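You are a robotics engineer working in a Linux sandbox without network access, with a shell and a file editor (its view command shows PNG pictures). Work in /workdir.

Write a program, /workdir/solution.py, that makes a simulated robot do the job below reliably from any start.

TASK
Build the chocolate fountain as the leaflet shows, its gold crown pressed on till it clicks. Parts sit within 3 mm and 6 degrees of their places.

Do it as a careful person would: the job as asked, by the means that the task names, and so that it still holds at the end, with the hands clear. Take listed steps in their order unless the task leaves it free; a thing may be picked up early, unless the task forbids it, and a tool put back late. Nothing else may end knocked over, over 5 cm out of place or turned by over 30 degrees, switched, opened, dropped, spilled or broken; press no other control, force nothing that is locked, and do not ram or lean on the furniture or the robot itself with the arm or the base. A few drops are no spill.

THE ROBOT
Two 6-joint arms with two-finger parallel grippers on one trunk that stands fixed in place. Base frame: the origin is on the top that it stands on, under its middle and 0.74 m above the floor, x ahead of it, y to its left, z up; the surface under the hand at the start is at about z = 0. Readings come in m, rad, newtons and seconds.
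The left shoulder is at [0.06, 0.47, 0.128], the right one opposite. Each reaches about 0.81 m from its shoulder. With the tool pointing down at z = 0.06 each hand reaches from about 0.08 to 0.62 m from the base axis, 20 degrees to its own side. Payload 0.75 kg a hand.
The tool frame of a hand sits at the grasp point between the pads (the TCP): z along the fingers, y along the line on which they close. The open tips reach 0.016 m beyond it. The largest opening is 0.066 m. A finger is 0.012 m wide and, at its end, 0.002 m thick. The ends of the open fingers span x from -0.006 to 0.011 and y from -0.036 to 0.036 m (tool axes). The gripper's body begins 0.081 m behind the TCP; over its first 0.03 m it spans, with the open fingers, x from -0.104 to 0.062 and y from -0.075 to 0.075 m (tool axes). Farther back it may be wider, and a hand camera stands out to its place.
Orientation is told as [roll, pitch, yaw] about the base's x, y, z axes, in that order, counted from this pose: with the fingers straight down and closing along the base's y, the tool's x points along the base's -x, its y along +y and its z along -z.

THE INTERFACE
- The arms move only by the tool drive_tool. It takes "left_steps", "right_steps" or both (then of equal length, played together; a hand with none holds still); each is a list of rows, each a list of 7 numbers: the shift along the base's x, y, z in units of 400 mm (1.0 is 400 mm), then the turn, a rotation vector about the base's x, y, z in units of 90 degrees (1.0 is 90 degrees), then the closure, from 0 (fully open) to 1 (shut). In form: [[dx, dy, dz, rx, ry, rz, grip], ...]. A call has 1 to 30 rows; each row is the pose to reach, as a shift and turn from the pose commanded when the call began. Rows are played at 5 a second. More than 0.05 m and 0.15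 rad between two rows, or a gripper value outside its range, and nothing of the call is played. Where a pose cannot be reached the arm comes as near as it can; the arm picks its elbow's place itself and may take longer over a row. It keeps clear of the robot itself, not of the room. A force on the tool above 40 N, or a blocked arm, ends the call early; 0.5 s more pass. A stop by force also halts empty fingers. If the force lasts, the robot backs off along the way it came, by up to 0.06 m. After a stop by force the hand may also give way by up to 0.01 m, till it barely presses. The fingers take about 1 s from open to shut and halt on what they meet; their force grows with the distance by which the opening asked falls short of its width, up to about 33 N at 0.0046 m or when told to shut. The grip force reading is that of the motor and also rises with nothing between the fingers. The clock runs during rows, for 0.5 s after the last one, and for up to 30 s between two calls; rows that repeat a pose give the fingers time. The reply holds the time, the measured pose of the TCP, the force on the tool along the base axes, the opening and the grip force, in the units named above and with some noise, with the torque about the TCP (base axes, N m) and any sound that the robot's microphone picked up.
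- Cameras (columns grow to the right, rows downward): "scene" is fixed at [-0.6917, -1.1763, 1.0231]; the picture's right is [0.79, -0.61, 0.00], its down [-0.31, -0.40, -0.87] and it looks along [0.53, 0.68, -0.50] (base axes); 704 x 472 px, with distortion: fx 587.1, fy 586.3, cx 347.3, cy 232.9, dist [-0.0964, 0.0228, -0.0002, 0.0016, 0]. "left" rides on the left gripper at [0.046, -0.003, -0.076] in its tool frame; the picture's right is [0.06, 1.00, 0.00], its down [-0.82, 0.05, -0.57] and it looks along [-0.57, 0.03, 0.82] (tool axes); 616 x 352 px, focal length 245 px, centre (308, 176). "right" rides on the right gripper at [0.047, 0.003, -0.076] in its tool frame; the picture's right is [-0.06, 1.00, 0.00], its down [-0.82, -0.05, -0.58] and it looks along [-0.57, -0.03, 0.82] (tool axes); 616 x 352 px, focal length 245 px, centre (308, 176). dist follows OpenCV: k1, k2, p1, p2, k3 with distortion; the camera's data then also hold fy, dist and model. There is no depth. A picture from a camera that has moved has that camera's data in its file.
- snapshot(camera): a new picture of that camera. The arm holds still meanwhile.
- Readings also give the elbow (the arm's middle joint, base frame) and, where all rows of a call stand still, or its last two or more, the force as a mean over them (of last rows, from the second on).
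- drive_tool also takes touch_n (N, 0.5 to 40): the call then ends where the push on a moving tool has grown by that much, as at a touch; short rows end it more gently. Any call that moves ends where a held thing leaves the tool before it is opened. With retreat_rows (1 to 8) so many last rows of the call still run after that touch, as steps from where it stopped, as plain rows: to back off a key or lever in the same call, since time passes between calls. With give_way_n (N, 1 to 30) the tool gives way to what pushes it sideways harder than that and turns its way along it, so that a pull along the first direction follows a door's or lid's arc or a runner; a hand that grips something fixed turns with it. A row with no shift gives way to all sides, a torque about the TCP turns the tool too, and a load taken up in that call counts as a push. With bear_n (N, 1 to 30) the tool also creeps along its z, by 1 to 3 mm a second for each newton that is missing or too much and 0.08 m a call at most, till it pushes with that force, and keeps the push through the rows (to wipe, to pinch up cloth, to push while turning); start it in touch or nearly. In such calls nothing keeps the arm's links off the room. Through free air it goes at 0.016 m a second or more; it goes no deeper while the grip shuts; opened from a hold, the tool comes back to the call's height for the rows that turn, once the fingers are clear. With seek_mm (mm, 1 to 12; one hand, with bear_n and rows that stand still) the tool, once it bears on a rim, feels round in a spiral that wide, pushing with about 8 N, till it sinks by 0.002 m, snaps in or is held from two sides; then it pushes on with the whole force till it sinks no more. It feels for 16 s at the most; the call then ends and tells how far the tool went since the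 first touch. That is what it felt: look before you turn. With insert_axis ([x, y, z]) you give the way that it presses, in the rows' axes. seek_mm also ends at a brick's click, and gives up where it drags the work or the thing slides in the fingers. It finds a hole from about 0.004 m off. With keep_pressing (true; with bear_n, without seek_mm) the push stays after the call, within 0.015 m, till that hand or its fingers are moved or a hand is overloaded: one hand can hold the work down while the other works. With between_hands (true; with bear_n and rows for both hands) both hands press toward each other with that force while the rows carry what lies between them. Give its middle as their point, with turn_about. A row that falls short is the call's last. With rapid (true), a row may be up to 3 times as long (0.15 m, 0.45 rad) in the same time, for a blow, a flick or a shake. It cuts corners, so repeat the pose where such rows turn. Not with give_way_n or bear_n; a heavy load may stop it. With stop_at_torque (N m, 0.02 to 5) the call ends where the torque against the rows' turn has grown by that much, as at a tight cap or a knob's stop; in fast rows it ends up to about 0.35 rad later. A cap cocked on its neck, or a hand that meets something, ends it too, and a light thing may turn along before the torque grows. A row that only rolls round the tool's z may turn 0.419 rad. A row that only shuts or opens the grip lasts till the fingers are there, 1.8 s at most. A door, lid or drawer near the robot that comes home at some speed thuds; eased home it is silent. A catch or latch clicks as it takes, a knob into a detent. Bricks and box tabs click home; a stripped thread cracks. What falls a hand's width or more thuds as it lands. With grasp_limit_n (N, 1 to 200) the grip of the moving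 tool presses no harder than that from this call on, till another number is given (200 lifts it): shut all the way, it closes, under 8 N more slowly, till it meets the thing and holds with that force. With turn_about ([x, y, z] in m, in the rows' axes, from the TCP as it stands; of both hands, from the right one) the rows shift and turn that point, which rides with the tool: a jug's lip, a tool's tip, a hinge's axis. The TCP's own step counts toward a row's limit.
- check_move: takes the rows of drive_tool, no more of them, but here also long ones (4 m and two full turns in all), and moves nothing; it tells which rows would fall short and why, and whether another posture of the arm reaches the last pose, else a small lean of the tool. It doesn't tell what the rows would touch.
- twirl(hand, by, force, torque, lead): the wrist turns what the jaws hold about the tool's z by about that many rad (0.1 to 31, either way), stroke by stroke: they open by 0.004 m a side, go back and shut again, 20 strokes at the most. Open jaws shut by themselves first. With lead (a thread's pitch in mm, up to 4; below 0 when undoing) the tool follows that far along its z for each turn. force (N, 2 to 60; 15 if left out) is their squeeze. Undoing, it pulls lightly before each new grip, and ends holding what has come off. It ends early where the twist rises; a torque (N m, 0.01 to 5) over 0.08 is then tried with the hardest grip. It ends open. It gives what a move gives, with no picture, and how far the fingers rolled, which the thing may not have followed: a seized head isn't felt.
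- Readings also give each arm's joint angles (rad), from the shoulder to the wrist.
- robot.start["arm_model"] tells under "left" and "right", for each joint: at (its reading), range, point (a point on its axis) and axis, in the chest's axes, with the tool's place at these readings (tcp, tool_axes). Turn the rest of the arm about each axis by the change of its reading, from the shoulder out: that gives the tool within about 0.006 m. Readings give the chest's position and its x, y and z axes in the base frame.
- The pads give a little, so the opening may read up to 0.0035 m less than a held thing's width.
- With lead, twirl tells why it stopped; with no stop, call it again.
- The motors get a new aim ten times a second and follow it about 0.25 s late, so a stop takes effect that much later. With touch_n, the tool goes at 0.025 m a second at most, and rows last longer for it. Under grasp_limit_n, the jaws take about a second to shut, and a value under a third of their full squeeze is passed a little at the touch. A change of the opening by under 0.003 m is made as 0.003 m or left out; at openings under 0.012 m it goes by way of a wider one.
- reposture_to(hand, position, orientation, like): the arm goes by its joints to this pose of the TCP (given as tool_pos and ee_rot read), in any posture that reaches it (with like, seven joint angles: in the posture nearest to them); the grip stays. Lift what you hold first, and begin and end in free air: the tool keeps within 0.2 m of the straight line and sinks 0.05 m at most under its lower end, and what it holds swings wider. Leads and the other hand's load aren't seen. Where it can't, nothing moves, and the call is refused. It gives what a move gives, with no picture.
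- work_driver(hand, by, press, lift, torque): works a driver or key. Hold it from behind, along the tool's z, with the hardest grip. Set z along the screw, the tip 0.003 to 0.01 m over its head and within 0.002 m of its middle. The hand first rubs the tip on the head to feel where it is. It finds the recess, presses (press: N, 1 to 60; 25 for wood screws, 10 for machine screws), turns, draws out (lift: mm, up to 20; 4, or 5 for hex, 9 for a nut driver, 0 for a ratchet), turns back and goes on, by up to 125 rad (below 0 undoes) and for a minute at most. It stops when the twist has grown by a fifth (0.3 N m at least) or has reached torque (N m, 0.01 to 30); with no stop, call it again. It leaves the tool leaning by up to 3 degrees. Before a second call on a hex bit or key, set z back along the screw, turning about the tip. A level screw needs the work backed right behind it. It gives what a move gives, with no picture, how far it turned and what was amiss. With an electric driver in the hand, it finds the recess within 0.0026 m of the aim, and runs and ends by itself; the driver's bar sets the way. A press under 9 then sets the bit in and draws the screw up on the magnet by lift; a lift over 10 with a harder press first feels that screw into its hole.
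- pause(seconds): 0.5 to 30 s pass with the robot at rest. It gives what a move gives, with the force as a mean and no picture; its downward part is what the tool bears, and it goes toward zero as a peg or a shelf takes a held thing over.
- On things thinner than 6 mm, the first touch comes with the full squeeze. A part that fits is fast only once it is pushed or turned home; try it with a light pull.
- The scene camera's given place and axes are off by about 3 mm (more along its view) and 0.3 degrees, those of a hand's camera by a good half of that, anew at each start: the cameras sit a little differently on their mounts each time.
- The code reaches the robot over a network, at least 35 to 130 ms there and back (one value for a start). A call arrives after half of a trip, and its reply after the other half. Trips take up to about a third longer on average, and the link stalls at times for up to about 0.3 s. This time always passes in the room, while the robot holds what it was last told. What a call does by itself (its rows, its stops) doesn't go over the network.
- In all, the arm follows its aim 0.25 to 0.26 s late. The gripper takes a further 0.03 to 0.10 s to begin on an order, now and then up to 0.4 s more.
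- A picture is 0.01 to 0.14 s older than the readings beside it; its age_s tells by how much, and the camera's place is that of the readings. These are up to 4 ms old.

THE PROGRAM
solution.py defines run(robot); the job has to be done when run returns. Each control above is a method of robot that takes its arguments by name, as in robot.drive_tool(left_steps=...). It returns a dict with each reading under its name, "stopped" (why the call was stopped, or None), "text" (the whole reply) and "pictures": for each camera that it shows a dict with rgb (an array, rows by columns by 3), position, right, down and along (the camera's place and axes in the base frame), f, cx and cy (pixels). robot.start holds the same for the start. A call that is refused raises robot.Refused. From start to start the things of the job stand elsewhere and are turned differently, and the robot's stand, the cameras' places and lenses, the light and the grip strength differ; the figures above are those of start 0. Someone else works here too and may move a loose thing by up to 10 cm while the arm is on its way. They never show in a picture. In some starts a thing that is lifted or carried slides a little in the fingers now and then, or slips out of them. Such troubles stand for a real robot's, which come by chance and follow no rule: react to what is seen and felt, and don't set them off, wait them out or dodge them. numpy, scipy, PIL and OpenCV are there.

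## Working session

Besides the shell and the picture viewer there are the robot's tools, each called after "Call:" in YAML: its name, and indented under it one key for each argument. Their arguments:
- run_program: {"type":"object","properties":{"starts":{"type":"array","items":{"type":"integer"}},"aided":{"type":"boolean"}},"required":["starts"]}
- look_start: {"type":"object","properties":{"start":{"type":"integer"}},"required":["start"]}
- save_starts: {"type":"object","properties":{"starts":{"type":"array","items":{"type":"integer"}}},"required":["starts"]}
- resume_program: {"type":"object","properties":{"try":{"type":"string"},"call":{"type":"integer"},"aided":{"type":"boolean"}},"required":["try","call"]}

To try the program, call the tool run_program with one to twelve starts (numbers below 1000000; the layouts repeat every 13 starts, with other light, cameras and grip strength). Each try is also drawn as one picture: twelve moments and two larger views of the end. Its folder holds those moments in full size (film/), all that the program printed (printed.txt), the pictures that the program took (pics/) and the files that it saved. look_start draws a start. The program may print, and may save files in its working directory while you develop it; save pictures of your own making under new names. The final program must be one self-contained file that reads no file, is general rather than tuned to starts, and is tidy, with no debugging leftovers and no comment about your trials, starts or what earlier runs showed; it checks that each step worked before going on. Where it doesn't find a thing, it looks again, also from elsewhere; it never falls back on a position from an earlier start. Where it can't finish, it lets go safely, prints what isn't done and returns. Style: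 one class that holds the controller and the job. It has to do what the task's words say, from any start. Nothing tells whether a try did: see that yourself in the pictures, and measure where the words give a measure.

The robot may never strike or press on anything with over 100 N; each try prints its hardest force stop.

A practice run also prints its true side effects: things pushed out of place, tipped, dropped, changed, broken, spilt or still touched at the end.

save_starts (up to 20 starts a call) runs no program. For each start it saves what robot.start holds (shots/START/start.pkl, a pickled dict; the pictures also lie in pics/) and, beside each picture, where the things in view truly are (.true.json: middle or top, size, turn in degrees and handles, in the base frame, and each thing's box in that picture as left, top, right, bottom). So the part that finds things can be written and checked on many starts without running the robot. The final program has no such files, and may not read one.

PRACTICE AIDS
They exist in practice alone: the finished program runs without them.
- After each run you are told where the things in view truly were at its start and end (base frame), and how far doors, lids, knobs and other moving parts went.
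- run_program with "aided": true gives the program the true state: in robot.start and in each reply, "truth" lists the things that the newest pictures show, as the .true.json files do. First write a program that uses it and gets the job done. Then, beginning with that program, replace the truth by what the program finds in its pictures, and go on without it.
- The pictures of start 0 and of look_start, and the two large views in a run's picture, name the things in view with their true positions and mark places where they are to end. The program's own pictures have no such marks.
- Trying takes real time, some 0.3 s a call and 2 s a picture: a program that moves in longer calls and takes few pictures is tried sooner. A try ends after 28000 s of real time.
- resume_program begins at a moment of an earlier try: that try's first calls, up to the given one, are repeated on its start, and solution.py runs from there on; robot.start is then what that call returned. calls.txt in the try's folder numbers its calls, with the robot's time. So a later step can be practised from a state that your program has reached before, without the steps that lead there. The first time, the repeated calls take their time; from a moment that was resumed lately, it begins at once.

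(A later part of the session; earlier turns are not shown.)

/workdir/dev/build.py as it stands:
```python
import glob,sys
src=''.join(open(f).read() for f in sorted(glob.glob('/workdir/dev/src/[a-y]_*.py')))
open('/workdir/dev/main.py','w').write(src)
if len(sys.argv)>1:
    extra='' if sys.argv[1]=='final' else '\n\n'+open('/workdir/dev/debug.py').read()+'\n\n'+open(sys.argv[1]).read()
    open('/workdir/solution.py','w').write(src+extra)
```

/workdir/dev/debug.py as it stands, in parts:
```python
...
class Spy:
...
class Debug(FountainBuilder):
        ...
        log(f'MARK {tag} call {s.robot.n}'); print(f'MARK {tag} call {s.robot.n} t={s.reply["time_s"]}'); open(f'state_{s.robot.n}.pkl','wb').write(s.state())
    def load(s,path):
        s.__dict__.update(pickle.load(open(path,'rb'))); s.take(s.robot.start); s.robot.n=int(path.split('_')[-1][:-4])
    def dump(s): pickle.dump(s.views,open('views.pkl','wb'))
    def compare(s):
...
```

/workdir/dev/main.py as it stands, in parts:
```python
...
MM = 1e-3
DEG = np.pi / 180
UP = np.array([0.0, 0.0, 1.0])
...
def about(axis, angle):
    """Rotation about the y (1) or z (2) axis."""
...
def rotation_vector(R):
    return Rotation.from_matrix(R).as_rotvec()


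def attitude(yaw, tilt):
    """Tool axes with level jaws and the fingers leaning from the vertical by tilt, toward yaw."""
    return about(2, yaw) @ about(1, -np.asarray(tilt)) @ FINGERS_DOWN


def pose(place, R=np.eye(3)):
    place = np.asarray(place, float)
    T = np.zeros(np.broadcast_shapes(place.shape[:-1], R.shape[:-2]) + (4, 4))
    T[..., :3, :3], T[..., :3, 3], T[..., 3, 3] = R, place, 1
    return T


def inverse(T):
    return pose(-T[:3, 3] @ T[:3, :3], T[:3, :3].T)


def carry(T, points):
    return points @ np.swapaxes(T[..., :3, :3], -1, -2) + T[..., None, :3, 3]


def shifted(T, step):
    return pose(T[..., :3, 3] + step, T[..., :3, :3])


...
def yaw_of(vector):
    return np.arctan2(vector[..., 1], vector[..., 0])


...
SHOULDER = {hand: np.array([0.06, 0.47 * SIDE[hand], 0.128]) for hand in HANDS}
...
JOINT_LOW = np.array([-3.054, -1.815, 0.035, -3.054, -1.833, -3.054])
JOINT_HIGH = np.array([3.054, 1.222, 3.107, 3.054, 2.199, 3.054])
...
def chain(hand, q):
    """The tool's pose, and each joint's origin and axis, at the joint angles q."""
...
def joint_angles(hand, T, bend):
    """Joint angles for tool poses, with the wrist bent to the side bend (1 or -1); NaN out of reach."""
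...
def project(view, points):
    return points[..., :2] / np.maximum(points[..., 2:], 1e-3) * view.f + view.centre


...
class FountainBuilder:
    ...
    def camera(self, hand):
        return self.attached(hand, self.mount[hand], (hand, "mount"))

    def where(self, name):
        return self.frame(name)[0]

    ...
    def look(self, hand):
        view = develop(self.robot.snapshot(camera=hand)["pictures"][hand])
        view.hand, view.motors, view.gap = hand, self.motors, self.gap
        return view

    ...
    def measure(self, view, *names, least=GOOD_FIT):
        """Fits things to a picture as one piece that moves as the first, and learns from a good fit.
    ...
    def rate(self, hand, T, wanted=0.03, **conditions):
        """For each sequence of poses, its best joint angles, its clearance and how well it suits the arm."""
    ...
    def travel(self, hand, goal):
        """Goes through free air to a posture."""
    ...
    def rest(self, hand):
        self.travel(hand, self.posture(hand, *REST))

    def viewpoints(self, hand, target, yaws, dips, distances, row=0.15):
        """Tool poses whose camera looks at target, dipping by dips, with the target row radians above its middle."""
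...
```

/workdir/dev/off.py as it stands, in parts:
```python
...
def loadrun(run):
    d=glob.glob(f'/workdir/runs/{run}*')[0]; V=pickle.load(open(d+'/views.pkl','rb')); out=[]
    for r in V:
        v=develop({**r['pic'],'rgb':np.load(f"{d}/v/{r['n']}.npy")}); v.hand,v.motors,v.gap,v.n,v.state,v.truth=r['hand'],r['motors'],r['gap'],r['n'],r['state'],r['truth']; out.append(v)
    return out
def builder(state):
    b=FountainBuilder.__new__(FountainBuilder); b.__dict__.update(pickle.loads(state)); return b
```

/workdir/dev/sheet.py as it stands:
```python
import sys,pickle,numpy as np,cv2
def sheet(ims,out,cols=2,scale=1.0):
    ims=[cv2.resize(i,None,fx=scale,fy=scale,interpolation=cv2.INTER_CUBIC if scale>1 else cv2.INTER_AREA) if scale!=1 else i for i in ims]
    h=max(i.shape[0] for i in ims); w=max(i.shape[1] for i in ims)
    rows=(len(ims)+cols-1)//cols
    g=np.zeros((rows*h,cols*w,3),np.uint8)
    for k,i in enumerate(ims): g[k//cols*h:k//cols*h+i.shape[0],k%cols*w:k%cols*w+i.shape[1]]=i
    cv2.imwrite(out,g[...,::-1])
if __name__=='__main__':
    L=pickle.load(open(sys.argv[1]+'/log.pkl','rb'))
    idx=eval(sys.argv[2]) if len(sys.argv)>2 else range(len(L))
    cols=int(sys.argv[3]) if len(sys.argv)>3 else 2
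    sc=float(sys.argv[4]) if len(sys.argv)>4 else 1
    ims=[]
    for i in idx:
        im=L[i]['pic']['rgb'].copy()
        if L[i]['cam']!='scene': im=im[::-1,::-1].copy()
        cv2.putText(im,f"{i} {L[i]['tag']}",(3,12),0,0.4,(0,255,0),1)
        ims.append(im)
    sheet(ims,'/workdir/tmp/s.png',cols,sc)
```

```bash
cd /workdir; sed -n '/MARK explored/,$p' runs/013_start0/log.txt
```

```text
MARK explored call 63
PLAN basin left tilt 30 yaw 0 space 53 q [ 57.3 -10.3 131.4 -34.8  47.3  78.7]
  drive 65 left cmd [0. 0. 0.]  got [0. 0. 0.] [0. 0. 0.] gap 66.1 F [-0.9  1.5 -0.5]  
    fit 67 left basin+0 n662 sc 0.81 sur 0.4 [ 0.2 -0.  -0.8] [0.1 0.  0.1]
    fit 67 left basin+0 n662 sc 0.81 sur 0.3 [ 0.2 -0.  -0.8] [0.1 0.  0.1]
  drive 68 left cmd [-0.9 -0.1 -4.6] [ 0.  0. -0.] got [-1.   0.3 -5. ] [ 0. -0. -0.] gap 66.1 F [ 1.4 -1.3  5. ]  
    fit 69 left basin+0 n672 sc 0.81 sur 0.2 [ 0.   0.1 -0.2] [0.1 0.  0. ]
    fit 69 left basin+0 n672 sc 0.81 sur 0.2 [ 0.   0.1 -0.2] [0.1 0.  0. ]
  drive 70 left cmd [ 22.5  -0.3 -38.5] [ 0.  0. -0.] got [ 21.1  -1.2 -38.8] [ 0.1  0.  -0.4] gap 66.1 F [ 0.1 -1.6  5.4]  
    fit 71 left basin+0 n799 sc 0.80 sur 0.1 [-0.  -0.  -0.2] [ 0. -0.  0.]
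    fit 71 left basin+0 n799 sc 0.80 sur 0.0 [-0.  -0.  -0.2] [ 0. -0.  0.]
  drive 72 left cmd [ 14.8   0.9 -23. ] [ 0.  0. -0.] got [ 14.8   1.6 -22.7] [ 0.1 -0.1 -0.1] gap 66.1 F [-0.9 -0.9  5.7]  
    fit 73 left basin+0 n825 sc 0.82 sur 0.3 [ 0.1  0.1 -0.3] [ 0.  -0.   0.1]
    fit 73 left basin+0 n825 sc 0.82 sur 0.2 [ 0.1  0.1 -0.3] [0. 0. 0.]
  drive 74 left cmd [  8.8  -0.7 -15.8] [ 0.  0. -0.] got [  7.4   1.1 -17.5] [0.3 0.1 0.1] gap 66.1 F [-5.3  2.6  3.9]  
  drive 75 left cmd [ 1.4 -1.7  1.7] [ 0.  0. -0.] got [ 0.9 -0.4  0.3] [ 0.   0.1 -0. ] gap 66.1 F [-6.5  7.   0.7]  
  drive 76 left cmd [ 0.5 -1.3  1.4] [ 0.  0. -0.] got [ 1.1 -1.4  1.5] [-0.1  0.   0.1] gap 66.1 F [-5.4  7.5  0.6]  
  drive 77 left cmd [0. 0. 0.]  got [ 0.2 -0.1  0.1] [-0.   0.  -0.1] gap 30.1 F [-4.7  4.9  1. ]  
    fit 78 left basin+0 n566 sc 0.77 sur 0.0 [-0.2  0.   0.1] [-0.1  0.   0. ]
    fit 78 left basin+0 n566 sc 0.77 sur 0.0 [-0.2  0.   0.1] [-0.1 -0.   0. ]
  drive 79 left cmd [ 0.  0. 60.] [0. 0. 0.] got [-2.6  2.1 45.2] [1.3 1.4 0.2] gap 30.1 F [  1.5   0.  -11.1]  
    fit 80 left basin+0 n566 sc 0.75 sur 13.4 [-0.   0.2 -0.1] [-0.7 -0.2 -0.4]
    fit 80 left basin+0 n566 sc 0.74 sur 0.1 [-0.   0.2 -0.1] [-0.8 -0.2 -0.4]
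MARK picked basin call 80
    fit 85 left basin+0 n564 sc 0.36 sur 5.3 [ 0.   0.2 -0.7] [ 0.2 -0.  -0. ]
    fit 85 left basin+0 n564 sc 0.60 sur 0.2 [ 0.  -1.5 -0.1] [-1.5 -0.1  0.1]
    fit 88 left basin+0 n585 sc 0.62 sur 0.0 [-0.   0.  -0.1] [ 0. -0. -0.]
    fit 88 left basin+0 n585 sc 0.62 sur 0.0 [ 0.   0.  -0.1] [ 0.  0. -0.]
    fit 89 right base+0 n333 sc 0.90 sur 4.7 [-1.2  2.  -0.9] [ 0.1 -0.2  0.2]
    fit 89 right base+0 n334 sc 0.89 sur 1.0 [-0.1  0.5 -1.3] [0.1 0.  0.1]
    fit 89 right basin+0 n515 sc 0.65 sur 5.9 [-1.2  0.7  2.3] [ 0.1 -0.7  0.2]
  OBS 89 | h 83.8 aside -0.82 -2.44 turn [1.3 0.8]
  drive 90 left cmd [ -0.4  -3.1 -15.1] [ 1.3  0.8 -0. ] got [ -0.9  -2.5 -12.6] [ 0.9  0.2 -0.2] gap 30.1 F [1.1 0.3 2. ]  | h 71.3 aside 0.18 -0.41 turn [0.4 0.6]
    fit 91 left basin+0 n579 sc 0.60 sur 0.0 [-0.  -0.  -0.1] [-0.  0. -0.]
    fit 91 left basin+0 n579 sc 0.60 sur 0.0 [-0.  -0.  -0.1] [-0.  0. -0.]
    fit 92 right base+0 n337 sc 0.86 sur 21.8 [ 1.4 -0.6 -1.2] [-0.   0.1 -0. ]
    fit 92 right base+0 n337 sc 0.86 sur 6.4 [ 0.6 -0.1 -0.8] [-0.1  0.  -0.1]
    fit 92 right basin+0 n464 sc 0.70 sur 7.9 [ 0.4 -0.9  0.4] [-0.1  0.3 -0.1]
  OBS 92 | h 70.8 aside 0.05 -0.51 turn [0.4 0.6]
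  drive 93 left cmd [  0.1  -0.5 -17.4] [ 0.  0. -0.] got [  0.1  -0.4 -16.4] [-0.   0.1  0.1] gap 30.1 F [ 0.8 -2.   3.3]  | h 54.4 aside 0.01 -0.03 turn [0.4 0.5]
    fit 94 left basin+0 n583 sc 0.62 sur 0.0 [-0. -0. -0.] [-0.  0. -0.]
    fit 94 left basin+0 n583 sc 0.62 sur 0.0 [-0. -0. -0.] [-0.  0. -0.]
    fit 95 right base+0 n280 sc 0.87 sur 1.3 [ 0.2  0.  -0.9] [ 0.   0.  -0.1]
    fit 95 right base+0 n278 sc 0.88 sur 0.6 [ 0.1  0.1 -0.7] [ 0.   0.  -0.1]
    fit 95 right basin+0 n430 sc 0.62 sur 6.6 [ 0.7 -0.7 -0.1] [ 0.   0.3 -0.1]
  OBS 95 | h 53.9 aside 0.35 -0.36 turn [0.4 0.5]
  drive 96 left cmd [ 0.4 -0.4 -9.8] [ 0.  0. -0.] got [ 0.1 -0.2 -9.6] [ 0.  -0.   0.1] gap 30.1 F [ 1.2 -1.8  2.8]  | h 44.3 aside 0.25 -0.19 turn [0.4 0.5]
    fit 97 left basin+0 n581 sc 0.62 sur 0.0 [-0.  0. -0.] [ 0.  0. -0.]
    fit 97 left basin+0 n581 sc 0.62 sur 0.0 [-0.  0. -0.] [ 0.  0. -0.]
    fit 98 right base+0 n228 sc 0.85 sur 0.8 [ 0.2  0.2 -0.4] [-0.   0.1 -0.1]
    fit 98 right base+0 n229 sc 0.85 sur 0.4 [ 0.1  0.2 -0.4] [-0.   0.  -0.1]
    fit 98 right basin+0 n414 sc 0.58 sur 1.0 [ 0.2 -0.3 -0.4] [-0. -0. -0.]
  OBS 98 | h 44.1 aside 0.38 -0.19 turn [0.4 0.5]
  drive 99 left cmd [ 0.4 -0.2 -5.4] [ 0.  0. -0.] got [ 0.4 -0.9 -5. ] [ 0. -0.  0.] gap 30.1 F [ 1.2 -2.   3.3]  | h 39.1 aside -0.03 0.69 turn [0.4 0.5]
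    fit 100 left basin+0 n581 sc 0.62 sur 0.0 [-0.  0. -0.] [ 0.  0. -0.]
    fit 100 left basin+0 n581 sc 0.62 sur 0.0 [-0.  0. -0.] [ 0. -0. -0.]
    fit 101 right base+0 n206 sc 0.84 sur 0.4 [-0.1  0.  -0.4] [ 0. -0. -0.]
    fit 101 right base+0 n206 sc 0.84 sur 0.2 [-0.   0.1 -0.4] [ 0. -0. -0.]
    fit 101 right basin+0 n418 sc 0.57 sur 0.5 [ 0.  -0.2 -0.4] [ 0. -0. -0.]
  OBS 101 | h 39.0 aside 0.05 0.70 turn [0.4 0.5]
  drive 102 left cmd [ 0.   0.7 -3.2] [ 0.  0. -0.] got [-0.6  0.8 -4.3] [ 0.1  0.1 -0.1] gap 30.1 F [ 0.9 -3.1  2.4]  | h 34.7 aside 0.67 -0.17 turn [0.3 0.4]
    fit 103 left basin+0 n580 sc 0.62 sur 0.0 [-0.  0.  0.] [-0.  0. -0.]
    fit 103 left basin+0 n580 sc 0.62 sur 0.0 [-0.  0.  0.] [-0. -0. -0.]
    fit 104 right base+0 n184 sc 0.82 sur 1.3 [-0.3  0.1 -0.4] [ 0.  -0.2 -0. ]
    fit 104 right base+0 n184 sc 0.82 sur 0.5 [-0.2  0.1 -0.3] [ 0.  -0.1 -0. ]
    fit 104 right basin+0 n426 sc 0.57 sur 0.6 [ 0.   0.  -0.7] [ 0.  -0.  -0.1]
  OBS 104 | h 34.7 aside 0.77 -0.12 turn [0.3 0.4]
  drive 105 left cmd [ 0.8 -0.1 -2. ] [ 0.  0. -0.] got [-0.2 -0.1 -2. ] [-0.1 -0.1  0. ] gap 30.1 F [ 0.8 -2.4  3.4]  | h 32.7 aside 0.93 0.02 turn [0.4 0.5]
    fit 106 left basin+0 n581 sc 0.60 sur 0.0 [-0.  0. -0.] [ 0.  0. -0.]
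    fit 106 left basin+0 n581 sc 0.60 sur 0.0 [-0.  0. -0.] [ 0. -0. -0.]
    fit 107 right base+0 n180 sc 0.82 sur 0.2 [-0.   0.2 -0.3] [ 0.1 -0.  -0. ]
    fit 107 right base+0 n180 sc 0.82 sur 0.1 [-0.   0.1 -0.3] [ 0.1 -0.  -0. ]
    fit 107 right basin+0 n431 sc 0.56 sur 1.5 [ 0.1  0.3 -0.8] [-0.  0.  0.]
  OBS 107 | h 32.8 aside 1.02 0.06 turn [0.4 0.5]
  drive 108 left cmd [ 1.   0.1 -8. ] [ 0.  0. -0.] got [ 2.1 -0.4 -6.3] [-0.1 -0.  -0.1] gap 29.7 F [ 1.5 -3.1  3.4]  | h 26.6 aside -1.12 0.50 turn [0.5 0.5]
    fit 109 left basin+0 n579 sc 0.50 sur 23.9 [ 0.  -0.2 -0. ] [0.9 0.1 0. ]
    fit 109 left basin+0 n579 sc 0.65 sur 0.1 [-0.1 -0.6  0.4] [ 1.7 -0.   0.1]
    fit 110 right base+0 n170 sc 0.79 sur 0.9 [ 0.2 -0.1 -0.1] [-0.1  0.1 -0. ]
    fit 110 right base+0 n170 sc 0.79 sur 0.4 [ 0.1 -0.1 -0.1] [-0.1  0.1 -0. ]
    fit 110 right basin+0 n444 sc 0.59 sur 11.2 [ 1.2 -1.2 -0.9] [ 0.  -2.5  0.8]
  OBS 110 | h 25.9 aside -0.42 0.16 turn [-1.  -0.3]
  drive 111 left cmd [ -0.  -0. -10.] [0. 0. 0.] got [ -0.1   0.4 -11.4] [0.1 0.  0.1] gap 29.7 F [ 0.8 -2.   2.9]  | h 14.5 aside -0.32 -0.25 turn [-1.1 -0.4]
    fit 112 left basin+0 n580 sc 0.66 sur 1.0 [ 0.1  0.2 -0.1] [ 0.  -0.1 -0. ]
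    fit 112 left basin+0 n580 sc 0.66 sur 0.0 [ 0.1  0.2 -0.1] [ 0. -0. -0.]
    fit 113 right base+0 n145 sc 0.73 sur 0.2 [ 0.1  0.1 -0. ] [-0.1  0.  -0. ]
    fit 113 right base+0 n145 sc 0.73 sur 0.2 [ 0.   0.1 -0. ] [-0.1  0.  -0. ]
    fit 113 right basin+0 n437 sc 0.64 sur 3.9 [-0.8  0.8 -0.7] [ 0.1  2.3 -0.6]
  OBS 113 | h 14.9 aside -0.26 -0.23 turn [-1.1 -0.4]
  drive 114 left cmd [ -0.  -0. -10.] [0. 0. 0.] got [ -0.2   0.  -10.4] [ 0. -0.  0.] gap 29.7 F [-0.3 -0.6  1.6]  | h 4.5 aside -0.10 -0.28 turn [-1.1 -0.4]
    fit 115 left basin+0 n532 sc 0.62 sur 0.2 [0. 0. 0.] [-0. -0. -0.]
    fit 115 left basin+0 n532 sc 0.62 sur 0.0 [0.1 0.  0. ] [-0. -0. -0.]
    fit 116 right base+0 n80 sc 0.67 sur 0.1 [ 0.1 -0.   0. ] [0. 0. 0.]
    fit 116 right base+0 n80 sc 0.67 sur 0.0 [ 0. -0.  0.] [0. 0. 0.]
    fit 116 right basin+0 n455 sc 0.67 sur 2.2 [ 0.3  0.5 -1.1] [ 0.1 -0.1  0.1]
  OBS 116 | h 4.7 aside 0.08 -0.23 turn [-1.  -0.5]
  drive 117 left cmd [-0.  -0.  -5.7] [0. 0. 0.] got [ 0.2  0.  -4.3] [-0.   0.1 -0.1] gap 29.7 F [ 0.7 -2.1  3. ]  | h 0.4 aside -0.09 -0.22 turn [-1.  -0.5]
    fit 118 left basin+0 n524 sc 0.61 sur 4.6 [ 0.   0.1 -0.1] [-0.4 -0.  -0. ]
    fit 118 left basin+0 n524 sc 0.60 sur 0.0 [ 0.   0.1 -0.1] [-0.4 -0.  -0. ]
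    fit 119 right base+0 n75 sc 0.62 sur 0.7 [-0.2  0.1  0.2] [-0.  -0.1 -0. ]
    fit 119 right base+0 n75 sc 0.63 sur 0.3 [-0.1  0.   0.1] [ 0.  -0.1 -0. ]
    fit 119 right basin+0 n477 sc 0.65 sur 7.1 [-0.3  0.3 -0.8] [ 0.1 -0.2 -0.7]
  OBS 119 | h 0.5 aside -0.09 0.05 turn [-0.8 -0.5]
  drive 120 left cmd [0. 0. 0.]  got [-0.4 -0.2 -1. ] [-0.1 -0.   0.1] gap 45.1 F [ 2.4 -4.9  4.6]  
  drive 121 left cmd [-17.1  29.1  61.3] [0. 0. 0.] got [-15.5  26.   45.6] [ 1.4  0.8 -0.1] gap 45.1 F [  9.3 -14.   -0.8]  
    fit 122 left base+0 none
    fit 122 left basin+0 n688 sc 0.70 sur 1.1 [ 0.2 -0.7 -0.1] [-0.8 -0.1 -0.1]
    fit 122 left basin+0 n688 sc 0.70 sur 0.1 [ 0.2 -0.7 -0.1] [-0.8 -0.1 -0.1]
    fit 123 right base+0 n78 sc 0.60 sur 0.3 [0.  0.  0.3] [-0.   0.   0.1]
    fit 123 right basin+0 n601 sc 0.65 sur 0.9 [-0.2  0.  -0.7] [ 0.1 -0.1 -0.2]
    fit 123 right basin+0 n601 sc 0.65 sur 0.3 [-0.2  0.  -0.8] [ 0.1 -0.1 -0.2]
MARK placed basin call 123
PLAN auger left tilt 52 yaw 112 space 11 q [ 52.7  11.2 118.1 -11.8 101.5 168.3]
  drive 126 left cmd [0. 0. 0.]  got [-0.   0.3 -0.5] [-0.   0.1 -0.1] gap 66.1 F [  8.3 -13.5   1.6]  
    fit 131 left holder+0 n90 sc 0.89 sur 2.7 [ 0.2  0.7 -0.9] [-0.8  0.   0.3]
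    fit 131 left holder+0 n90 sc 0.90 sur 2.3 [ 0.2  0.8 -0.9] [-0.8  0.   0.3]
  drive 132 left cmd [-0.9  1.1 -4.6] [0. 0. 0.] got [-1.5  1.8 -6.1] [0.1 0.  0. ] gap 66.1 F [ 0.8 -1.   5.1]  
    fit 133 left holder+0 n111 sc 0.91 sur 2.2 [-0.2  0.5 -0.5] [-0.5 -0.   0.2]
    fit 133 left holder+0 n111 sc 0.91 sur 1.6 [-0.3  0.5 -0.4] [-0.5  0.   0.2]
    fit 133 left auger+0 n614 sc 0.67 sur 14.5 [0.5 2.9 0.1] [ 0.9 -6.7  0.6]
    fit 133 left auger+0 n616 sc 0.66 sur 30.4 [ 0.3  4.1 -0.1] [ 0.7 -5.7  0.6]
    fit 133 left auger+0 n617 sc 0.66 sur 48.7 [ 0.4  5.2 -0.1] [ 0.9 -7.1  0.7]
    fit 133 left auger+0 n615 sc 0.38 sur 2.1 [-0.2 -1.  -0.2] [-1.1  1.3 -0. ]
    fit 133 left auger+0 n616 sc 0.68 sur 60.5 [-0.5 -5.8 -0.1] [-1.3  6.8 -0.5]
    fit 133 left auger+0 n609 sc 0.68 sur 38.7 [-0.6 -4.7 -0. ] [-1.1  7.6 -0.5]
    fit 133 left auger+0 n603 sc 0.67 sur 20.4 [-0.8 -3.4  0.2] [-2.5  8.9 -0.8]
    fit 133 left auger+0 n596 sc 0.74 sur 10.0 [-0.8 -2.3 -0.1] [-2.4  8.3 -0.7]
    fit 133 left auger+0 n595 sc 0.76 sur 3.2 [-0.4 -1.4 -0. ] [-0.7  3.7 -0.2]
    fit 133 left auger+0 n596 sc 0.77 sur 0.3 [-0.2 -0.3  0.2] [0.2 0.9 0. ]
    fit 133 left auger+0 n600 sc 0.74 sur 1.8 [0.8 0.5 0.5] [ 1.7 -8.9  0.7]
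    fit 133 left auger+0 n606 sc 0.68 sur 5.1 [0.8 1.6 0.4] [ 1.8 -9.   0.7]
    fit 133 left auger+0 n596 sc 0.77 sur 0.3 [-0.2 -0.3  0.2] [0.2 1.1 0. ]
    fit 133 left auger+0 n596 sc 0.77 sur 0.2 [-0.1 -0.4  0.2] [0.2 0.4 0.1]
  drive 134 left cmd [-12.8  32.  -26.4] [0. 0. 0.] got [-14.8  32.1 -29.7] [ 0.9  1.  -0.1] gap 66.1 F [ 4.8 -7.8 -2.1]  
    fit 135 left holder+0 n142 sc 0.89 sur 4.6 [-0.1  0.7 -0.2] [-0.7 -0.   0.1]
    fit 135 left holder+0 n142 sc 0.88 sur 4.4 [-0.1  0.7 -0.2] [-0.7 -0.   0.1]
    fit 135 left auger+0 n722 sc 0.71 sur 0.4 [ 0.1 -0.2  0.2] [ 0.  -1.   0.1]
    fit 135 left auger+0 n722 sc 0.71 sur 0.2 [ 0.2 -0.2  0.2] [ 0.  -1.5  0.1]
  drive 136 left cmd [ -6.2  19.7 -13.3] [ 0. -0.  0.] got [ -5.5  19.4 -13.7] [ 0. -0.  0.] gap 66.1 F [ 5.3 -8.1 -4.1]  
    fit 137 left holder+0 n156 sc 0.80 sur 6.8 [-0.1  0.3 -0.2] [-0.8 -0.   0.1]
    fit 137 left holder+0 n156 sc 0.80 sur 6.9 [-0.1  0.3 -0.2] [-0.9 -0.   0.1]
    fit 137 left auger+0 n676 sc 0.65 sur 0.6 [ 0.1 -0.2  0.1] [ 0.  -1.1  0. ]
    fit 137 left auger+0 n676 sc 0.66 sur 0.2 [ 0.3 -0.2  0.2] [ 0.  -2.3  0.1]
   ! 138 drive_tool None ["left hand out of reach, approached as far as the arm can: row 2 (row 2: the arm would meet the robot's body; short by 0.008 m and 0.0 rad)"]
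  drive 138 left cmd [ -6.1  13.6 -10.7] [ 0. -0.  0.] got [-3.5  7.5 -5.4] [-0.   0.   0.1] gap 66.1 F [ 5.4 -7.9 -4. ]  
   ! 139 drive_tool None ["left hand out of reach, approached as far as the arm can: row 1 (row 1: the arm would meet the robot's body; short by 0.009 m and 0.0 rad)"]
  drive 139 left cmd [-2.6  6.1 -5.4] [ 0. -0.  0.] got [-0.1  0.2  0. ] [ 0. -0.  0.] gap 66.1 F [ 5.1 -7.9 -4.2]  
   ! 140 drive_tool None ["left hand out of reach, approached as far as the arm can: row 1 (row 1: the arm would meet the robot's body; short by 0.008 m and 0.0 rad)"]
  drive 140 left cmd [-2.5  5.9 -5.4] [ 0. -0.  0.] got [-0.   0.1  0. ] [-0.  0.  0.] gap 66.1 F [ 5.4 -7.6 -4.2]  
   ! 141 drive_tool None ["left hand out of reach, approached as far as the arm can: row 1 (row 1: the arm would meet the robot's body; short by 0.008 m and 0.0 rad)"]
  drive 141 left cmd [-2.5  5.8 -5.4] [ 0. -0.  0.] got [-0.1  0.1  0. ] [ 0. -0.  0.] gap 66.1 F [ 4.1 -7.  -4.1]  
   ! 142 drive_tool None ["left hand out of reach, approached as far as the arm can: row 1 (row 1: the arm would meet the robot's body; short by 0.008 m and 0.0 rad)"]
  drive 142 left cmd [-2.4  5.7 -5.4] [ 0. -0.  0.] got [-0.1  0.1  0. ] [ 0. -0.  0.] gap 66.1 F [ 4.5 -7.3 -3.7]  
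  drive 143 left cmd [0. 0. 0.]  got [ 0.3  0.3 -0.7] [-0.1 -0.3 -0.1] gap 24.8 F [ 4.1 -3.   0. ]  
    fit 144 left auger+0 n533 sc 0.62 sur 0.2 [-0.   0.2 -0.1] [ 0.1 -0.4 -0.2]
    fit 144 left auger+0 n533 sc 0.62 sur 0.0 [-0.1  0.2 -0.1] [ 0.1  0.4 -0.2]
  drive 145 left cmd [ 0.  0. 60.] [0. 0. 0.] got [-2.   2.3 58.2] [0.3 0.5 0.1] gap 24.8 F [-0.1  0.8 -8.3]  
    fit 146 left auger+0 n532 sc 0.60 sur 0.5 [0.1 0.  0.2] [ 0.2 -0.5  0. ]
    fit 146 left auger+0 n532 sc 0.60 sur 1.0 [ 0.4 -0.   0.3] [ 0.2 -2.7  0.1]
MARK picked auger call 146
```

View /workdir/runs/013_start0/film.png

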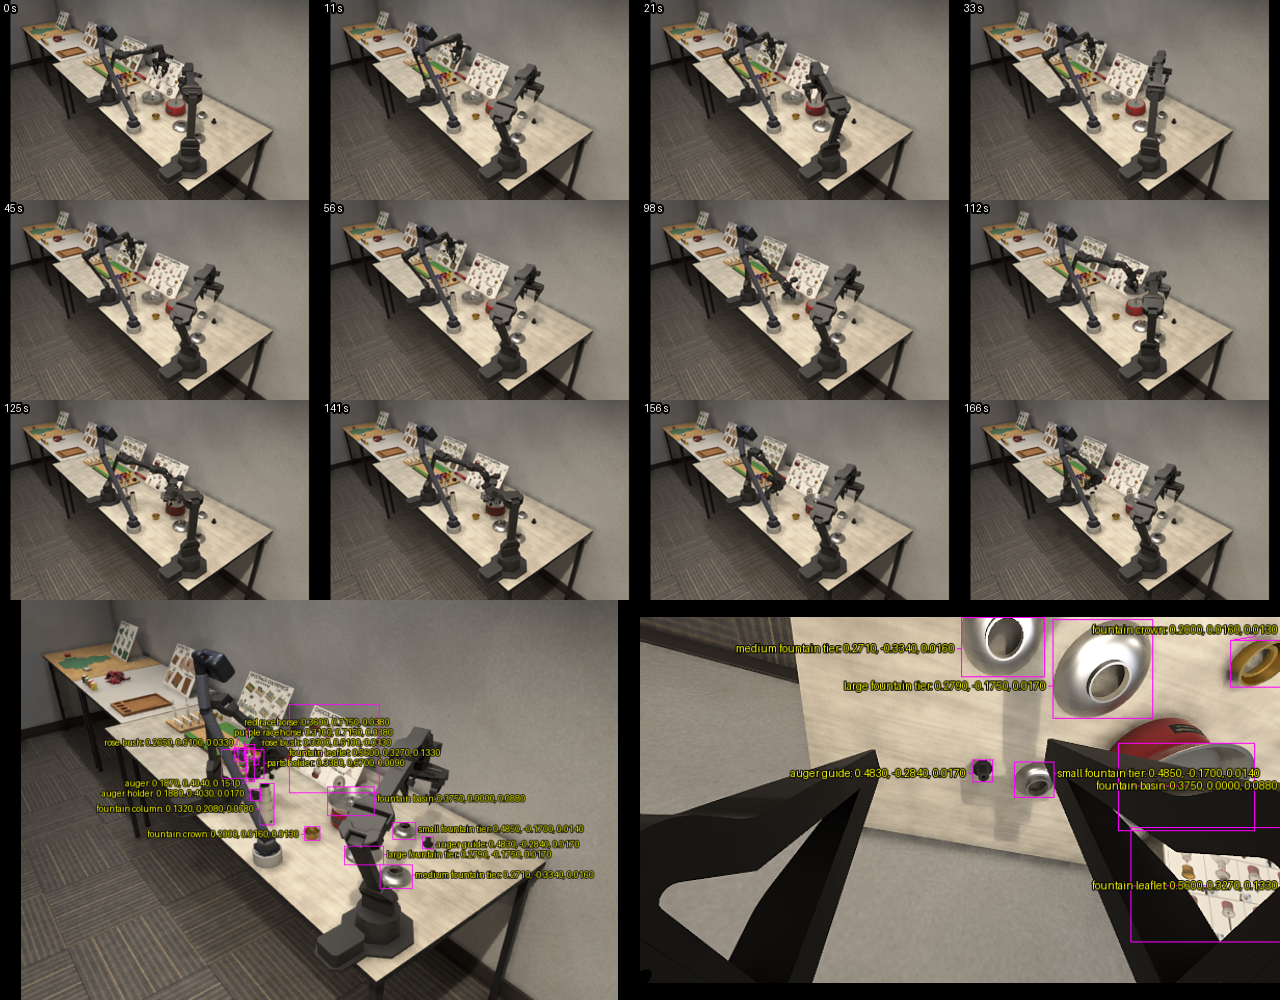

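```bash
cd /workdir; cat > tmp/r3.py <<'E'
def run(robot):
    b=Debug(Spy(robot)); b.load('/workdir/runs/013_start0/state_146.pkl')
    try:
        # look at the socket
        hold=inverse(b.where('auger'))@b.where('left')
        way=(pose([0.36,0.05,0.46],about(2,np.arange(0,360,15)*DEG))@hold)[:,None]
        q,sp,m=b.rate('left',way,avoid=()); b.travel('left',q[m.argmax(),0])
        t=b.where('auger')[:3,3]
        for dip in (-25,-45):
            o=b.viewpoints('right',t,np.arange(20,110,10)*DEG,np.arange(dip-5,dip+6,5)*DEG,[0.13,0.15])
            q,sp,m=b.rate('right',o.poses); k=m.argmax(); print(sp[k],o.dip[k]/DEG,o.yaw[k]/DEG)
            if sp[k]>0.015:
                b.travel('right',q[k,0]); v=b.look('right'); b.measure(v,'auger'); print(v.n, b.where('auger'))
        b.rest('right'); b.rest('left')
        # probe the body limit
        rng=np.random.default_rng(1); res=[]
        for i in range(400):
            head=rng.uniform(-70,10)*DEG; r=0.11; yaw=head+rng.choice([-1,1])*rng.uniform(70,170)*DEG; tilt=rng.uniform(35,60)*DEG; z=rng.choice([0.03,0.045,0.07,0.1])
            R=attitude(yaw,tilt); d=np.array([np.cos(head),np.sin(head),0]); foot=SHOULDER['left']*[1,1,0]+z*UP
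            Ts=pose(foot+np.array([[0.24],[0.18],[0.11]])*d,R)
            q=joint_angles('left',Ts,1)
            if not((q>JOINT_LOW+.1)&(q<JOINT_HIGH-.1)).all(): continue
            now=chain('left',b.motors['left'])[0]
            rows=[np.r_[(T[:3,3]-now[:3,3])/0.4,rotation_vector(R@now[:3,:3].T)/(np.pi/2),0.55] for T in (shifted(Ts[0],0.15*UP),Ts[0],Ts[2])]
            try: r_=robot.check_move(left_steps=[x.tolist() for x in rows])
            except Exception as e: print(e); continue
            res.append((Ts,r_['text'])); 
            if len(res)<4: print(r_)
            if len(res)>70: break
        pickle.dump(res,open('probe.pkl','wb'))
    except Exception: traceback.print_exc()
    b.dump()
E
python3 dev/build.py tmp/r3.py; tail -3 runs/013_start0/calls.txt | cut -c1-200
```

```text
144 161.9 s snapshot
145 165.8 s drive_tool
146 165.8 s snapshot
```

Call:
resume_program:
  try: "013_start0"
  call: 146
  aided: true

```text
start 0: the program crashed; ended at 166 s after 0 calls; force stops 0; side effects: cf auger is still touched; picture: runs/014_start0/film.png
truly, at the start (base frame, m): fountain basin middle [0.345, 0.249, 0.018], turned -85.0 degrees; auger middle [0.189, 0.402, 0.093], turned -88.0 degrees; fountain column middle [0.132, 0.208, 0.078], turned 180.0 degrees; large fountain tier middle [0.279, -0.175, 0.017], turned -81.0 degrees; medium fountain tier middle [0.271, -0.334, 0.016], turned 89.0 degrees; small fountain tier middle [0.485, -0.17, 0.014], turned -71.0 degrees; auger guide middle [0.483, -0.284, 0.017], turned -136.0 degrees; fountain crown middle [0.2, 0.016, 0.013], turned 160.0 degrees; fountain base middle [0.375, 0.0, 0.058], turned -90.0 degrees; fountain leaflet middle [0.56, 0.327, 0.133], turned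 -91.0 degrees; auger holder middle [0.189, 0.402, 0.017], turned -88.0 degrees
truly, at the end (base frame, m): fountain basin middle [0.375, 0.0, 0.088], turned -143.0 degrees; auger middle [0.187, 0.404, 0.151], turned -88.0 degrees; fountain column middle [0.132, 0.208, 0.078], turned 180.0 degrees; large fountain tier middle [0.279, -0.175, 0.017], turned -81.0 degrees; medium fountain tier middle [0.271, -0.334, 0.016], turned 89.0 degrees; small fountain tier middle [0.485, -0.17, 0.014], turned -71.0 degrees; auger guide middle [0.483, -0.284, 0.017], turned -136.0 degrees; fountain crown middle [0.2, 0.016, 0.013], turned 160.0 degrees; auger holder middle [0.188, 0.403, 0.017], turned -88.0 degrees; rose bush middle [0.265, 0.61, 0.033], turned -90.0 degrees; rose bush middle [0.33, 0.61, 0.033], turned -90.0 degrees; parts holder middle [0.338, 0.67, 0.009], turned -90.0 degrees; blue racehorse middle [0.26, 0.715, 0.038], turned -90.0 degrees; purple racehorse middle [0.31, 0.715, 0.038], turned -90.0 degrees; red racehorse middle [0.36, 0.715, 0.038], turned -90.0 degrees; fountain leaflet middle [0.56, 0.327, 0.133], turned -91.0 degrees
Traceback (most recent call last):
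  File "solution.py", line 1314, in run
    b=Debug(Spy(robot)); b.load('/workdir/runs/013_start0/state_146.pkl')
  File "solution.py", line 620, in __init__
    picture = robot.start["pictures"][hand]
              ~~~~~~~~~~~~~~~~~~~~~~~^^^^^^
KeyError: 'right'
```

```bash
cd /workdir; python3 - <<'E'
s=open('dev/debug.py').read()
a=s.index("    def load(s,path):"); b=s.index("    def dump(s)")
s=s[:a]+"""    @classmethod
    def resume(c,robot,path):
        s=c.__new__(c); s.robot=Spy(robot,int(path.split('_')[-1][:-4])); s.__dict__.update(pickle.load(open(path,'rb'))); s.reply={'time_s':0}; return s
"""+s[b:]
open('dev/debug.py','w').write(s)
s=open('tmp/r3.py').read().replace("b=Debug(Spy(robot)); b.load(","b=Debug.resume(robot,"); open('tmp/r3.py','w').write(s)
E
python3 dev/build.py tmp/r3.py
```

```text
(no output)
```

Call:
resume_program:
  try: "013_start0"
  call: 146
  aided: true

```text
start 0: the program ran to its end; ended at 166 s after 0 calls; force stops 0; side effects: cf auger is still touched; picture: runs/015_start0/film.png
truly, at the start (base frame, m): fountain basin middle [0.345, 0.249, 0.018], turned -85.0 degrees; auger middle [0.189, 0.402, 0.093], turned -88.0 degrees; fountain column middle [0.132, 0.208, 0.078], turned 180.0 degrees; large fountain tier middle [0.279, -0.175, 0.017], turned -81.0 degrees; medium fountain tier middle [0.271, -0.334, 0.016], turned 89.0 degrees; small fountain tier middle [0.485, -0.17, 0.014], turned -71.0 degrees; auger guide middle [0.483, -0.284, 0.017], turned -136.0 degrees; fountain crown middle [0.2, 0.016, 0.013], turned 160.0 degrees; fountain base middle [0.375, 0.0, 0.058], turned -90.0 degrees; fountain leaflet middle [0.56, 0.327, 0.133], turned -91.0 degrees; auger holder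 middle [0.189, 0.402, 0.017], turned -88.0 degrees
truly, at the end (base frame, m): fountain basin middle [0.375, 0.0, 0.088], turned -143.0 degrees; auger middle [0.187, 0.404, 0.151], turned -88.0 degrees; fountain column middle [0.132, 0.208, 0.078], turned 180.0 degrees; large fountain tier middle [0.279, -0.175, 0.017], turned -81.0 degrees; medium fountain tier middle [0.271, -0.334, 0.016], turned 89.0 degrees; small fountain tier middle [0.485, -0.17, 0.014], turned -71.0 degrees; auger guide middle [0.483, -0.284, 0.017], turned -136.0 degrees; fountain crown middle [0.2, 0.016, 0.013], turned 160.0 degrees; auger holder middle [0.188, 0.403, 0.017], turned -88.0 degrees; rose bush middle [0.265, 0.61, 0.033], turned -90.0 degrees; rose bush middle [0.33, 0.61, 0.033], turned -90.0 degrees; parts holder middle [0.338, 0.67, 0.009], turned -90.0 degrees; blue racehorse middle [0.26, 0.715, 0.038], turned -90.0 degrees; purple racehorse middle [0.31, 0.715, 0.038], turned -90.0 degrees; red racehorse middle [0.36, 0.715, 0.038], turned -90.0 degrees; fountain leaflet middle [0.56, 0.327, 0.133], turned -91.0 degrees
solution.py:290: RuntimeWarning: invalid value encountered in cast
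  row = np.clip(local[..., 2] + FIELD_REACH + 0.5, 0, rows - 1).astype(int)
solution.py:291: RuntimeWarning: invalid value encountered in cast
  column = np.minimum(np.hypot(local[..., 0], local[..., 1]) + 0.5, columns - 1).astype(int)
Traceback (most recent call last):
  File "solution.py", line 1320, in run
    q,sp,m=b.rate('left',way,avoid=()); b.travel('left',q[m.argmax(),0])
                                        ~~~~~~~~^^^^^^^^^^^^^^^^^^^^^^^^
  File "solution.py", line 908, in travel
    stops = self.route(hand, goal)
  File "solution.py", line 874, in route
    ends = self.clearance(hand, np.array([start, goal])) - 3 * MM
           ~~~~~~~~~~~~~~^^^^^^^^^^^^^^^^^^^^^^^^^^^^^^^
  File "solution.py", line 841, in clearance
    spaces += [distance_to(shape, T, both[..., :3]) - both[..., 3] for shape, T in FIXTURES]
               ~~~~~~~~~~~^^^^^^^^^^^^^^^^^^^^^^^^^
  File "solution.py", line 292, in distance_to
    return shape.field[row, column]
           ~~~~~~~~~~~^^^^^^^^^^^^^
IndexError: index -9223372036854775808 is out of bounds for axis 0 with size 840
```

```bash
cd /workdir; sed -i 's/\[0.36,0.05,0.46\]/[0.36,0.0,0.36]/' tmp/r3.py; python3 dev/build.py tmp/r3.py
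```

```text
(no output)
```

Call:
resume_program:
  try: "013_start0"
  call: 146
  aided: true

```text
start 0: the program ran to its end; ended at 174 s after 7 calls; force stops 0; side effects: cf auger is still touched; picture: runs/016_start0/film.png
truly, at the start (base frame, m): fountain basin middle [0.345, 0.249, 0.018], turned -85.0 degrees; auger middle [0.189, 0.402, 0.093], turned -88.0 degrees; fountain column middle [0.132, 0.208, 0.078], turned 180.0 degrees; large fountain tier middle [0.279, -0.175, 0.017], turned -81.0 degrees; medium fountain tier middle [0.271, -0.334, 0.016], turned 89.0 degrees; small fountain tier middle [0.485, -0.17, 0.014], turned -71.0 degrees; auger guide middle [0.483, -0.284, 0.017], turned -136.0 degrees; fountain crown middle [0.2, 0.016, 0.013], turned 160.0 degrees; fountain base middle [0.375, 0.0, 0.058], turned -90.0 degrees; fountain leaflet middle [0.56, 0.327, 0.133], turned -91.0 degrees; auger holder middle [0.189, 0.402, 0.017], turned -88.0 degrees
truly, at the end (base frame, m): fountain basin middle [0.375, 0.0, 0.088], turned -143.0 degrees; auger middle [0.363, -0.001, 0.434], turned 107.0 degrees; fountain column middle [0.132, 0.208, 0.078], turned 180.0 degrees; large fountain tier middle [0.279, -0.175, 0.017], turned -81.0 degrees; medium fountain tier middle [0.271, -0.334, 0.016], turned 89.0 degrees; small fountain tier middle [0.485, -0.17, 0.014], turned -71.0 degrees; auger guide middle [0.483, -0.284, 0.017], turned -136.0 degrees; fountain crown middle [0.2, 0.016, 0.013], turned 160.0 degrees; fountain base middle [0.375, 0.0, 0.058], turned -90.0 degrees
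0.04444879909647825 -29.999999999999996 59.99999999999999
152 [[-0.3 -1.  -0.   0.4]
 [ 1.  -0.3 -0.   0. ]
 [ 0.  -0.   1.   0.4]
 [ 0.   0.   0.   1. ]]
0.047563819700890124 -50.0 59.99999999999999
Traceback (most recent call last):
  File "solution.py", line 1326, in run
    b.travel('right',q[k,0]); v=b.look('right'); b.measure(v,'auger'); print(v.n, b.where('auger'))
    ~~~~~~~~^^^^^^^^^^^^^^^^
  File "solution.py", line 914, in travel
    self.check(hand, self.robot.reposture_to(
                     ~~~~~~~~~~~~~~~~~~~~~~~^
  File "solution.py", line 1267, in g
    s.n+=1; r=f(**kw); s.note(r)
              ~^^^^^^
Refused: it found no way there; nothing moved
```

```bash
cd /workdir; python3 - <<'E'
import numpy as np,cv2
im=np.load('runs/016_start0/v/152.npy')[::-1,::-1]
cv2.imwrite('tmp/s.png',cv2.resize(im[120:290,200:420],None,fx=5,fy=5,interpolation=cv2.INTER_CUBIC)[...,::-1])
E
sed -i 's/for dip in (-25,-45)/for dip in (-35,)/' tmp/r3.py; python3 dev/build.py tmp/r3.py
```

```text
(no output)
```

View /workdir/tmp/s.png

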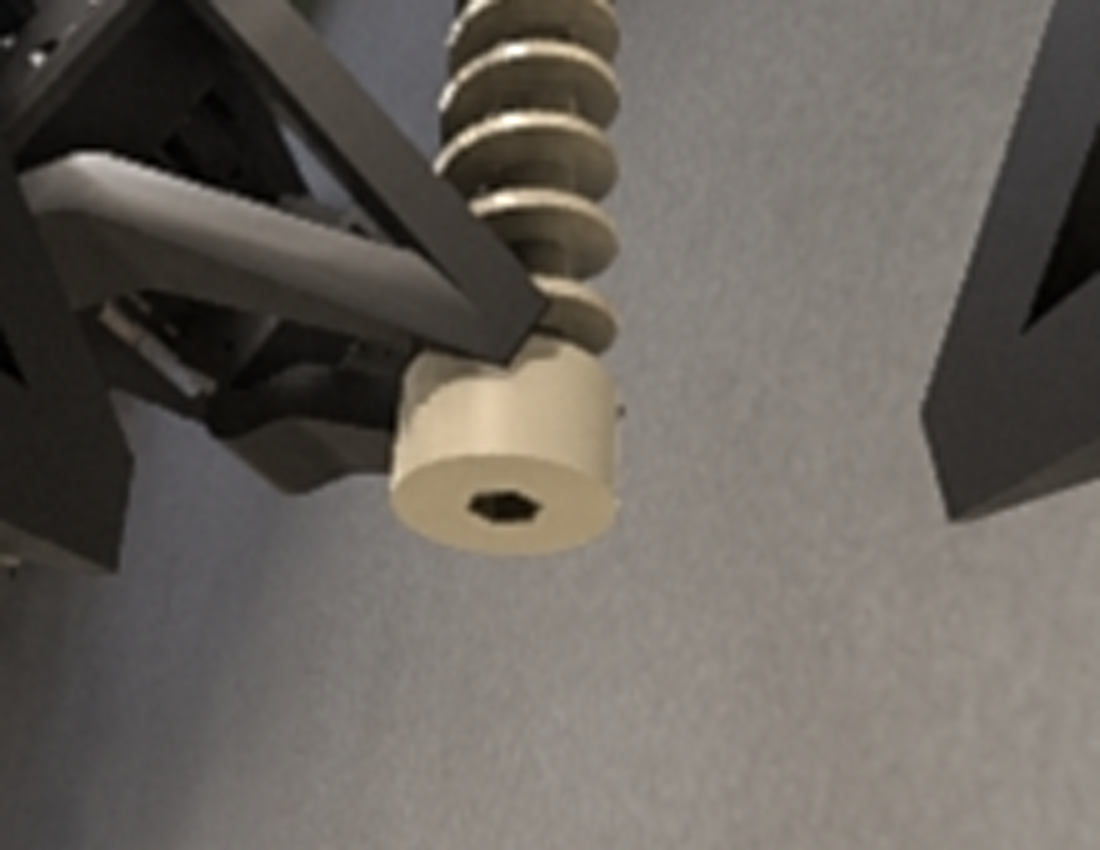

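```bash
cd /workdir; cat > tmp/t6.py <<'E'
import sys; sys.path.insert(0,'/workdir/dev')
from off import *
V=loadrun('016'); v=V[0]; b=builder(v.state)
for i in range(2): print(b.measure(v,'auger',least=0.3))
T=inverse(b.camera('right')[0])@b.where('auger'); print(b.where('auger'), yaw_of(b.where('auger')[:3,0])/DEG)
g=np.linspace(-16,16,641)*MM; X,Y=np.meshgrid(g,-g); P=carry(T,np.c_[X.ravel(),Y.ravel(),0*X.ravel()])
U=project(v,P).reshape(641,641,2).astype(np.float32)
im=cv2.remap(v.image,U,None,cv2.INTER_CUBIC).clip(0,255).astype(np.uint8)
for off,c in ((0,(0,255,0)),):
    pts=np.array([(320+90*np.cos(a),320-90*np.sin(a)) for a in (np.arange(6)*60+off)*DEG]).astype(np.int32); cv2.polylines(im,[pts],True,c,1)
cv2.circle(im,(320,320),272,(0,255,0),1)
cv2.imwrite('/workdir/tmp/s.png',im[...,::-1])
E
python3 tmp/t6.py; sed -i 's/for dip in (-35,)/for dip in ()/' tmp/r3.py; python3 dev/build.py tmp/r3.py
```

```text
0.30308264
0.34536466
[[-0.27 -0.96  0.01  0.36]
 [ 0.96 -0.27 -0.01  0.  ]
 [ 0.01  0.    1.    0.36]
 [ 0.    0.    0.    1.  ]] 105.4813891333662
```

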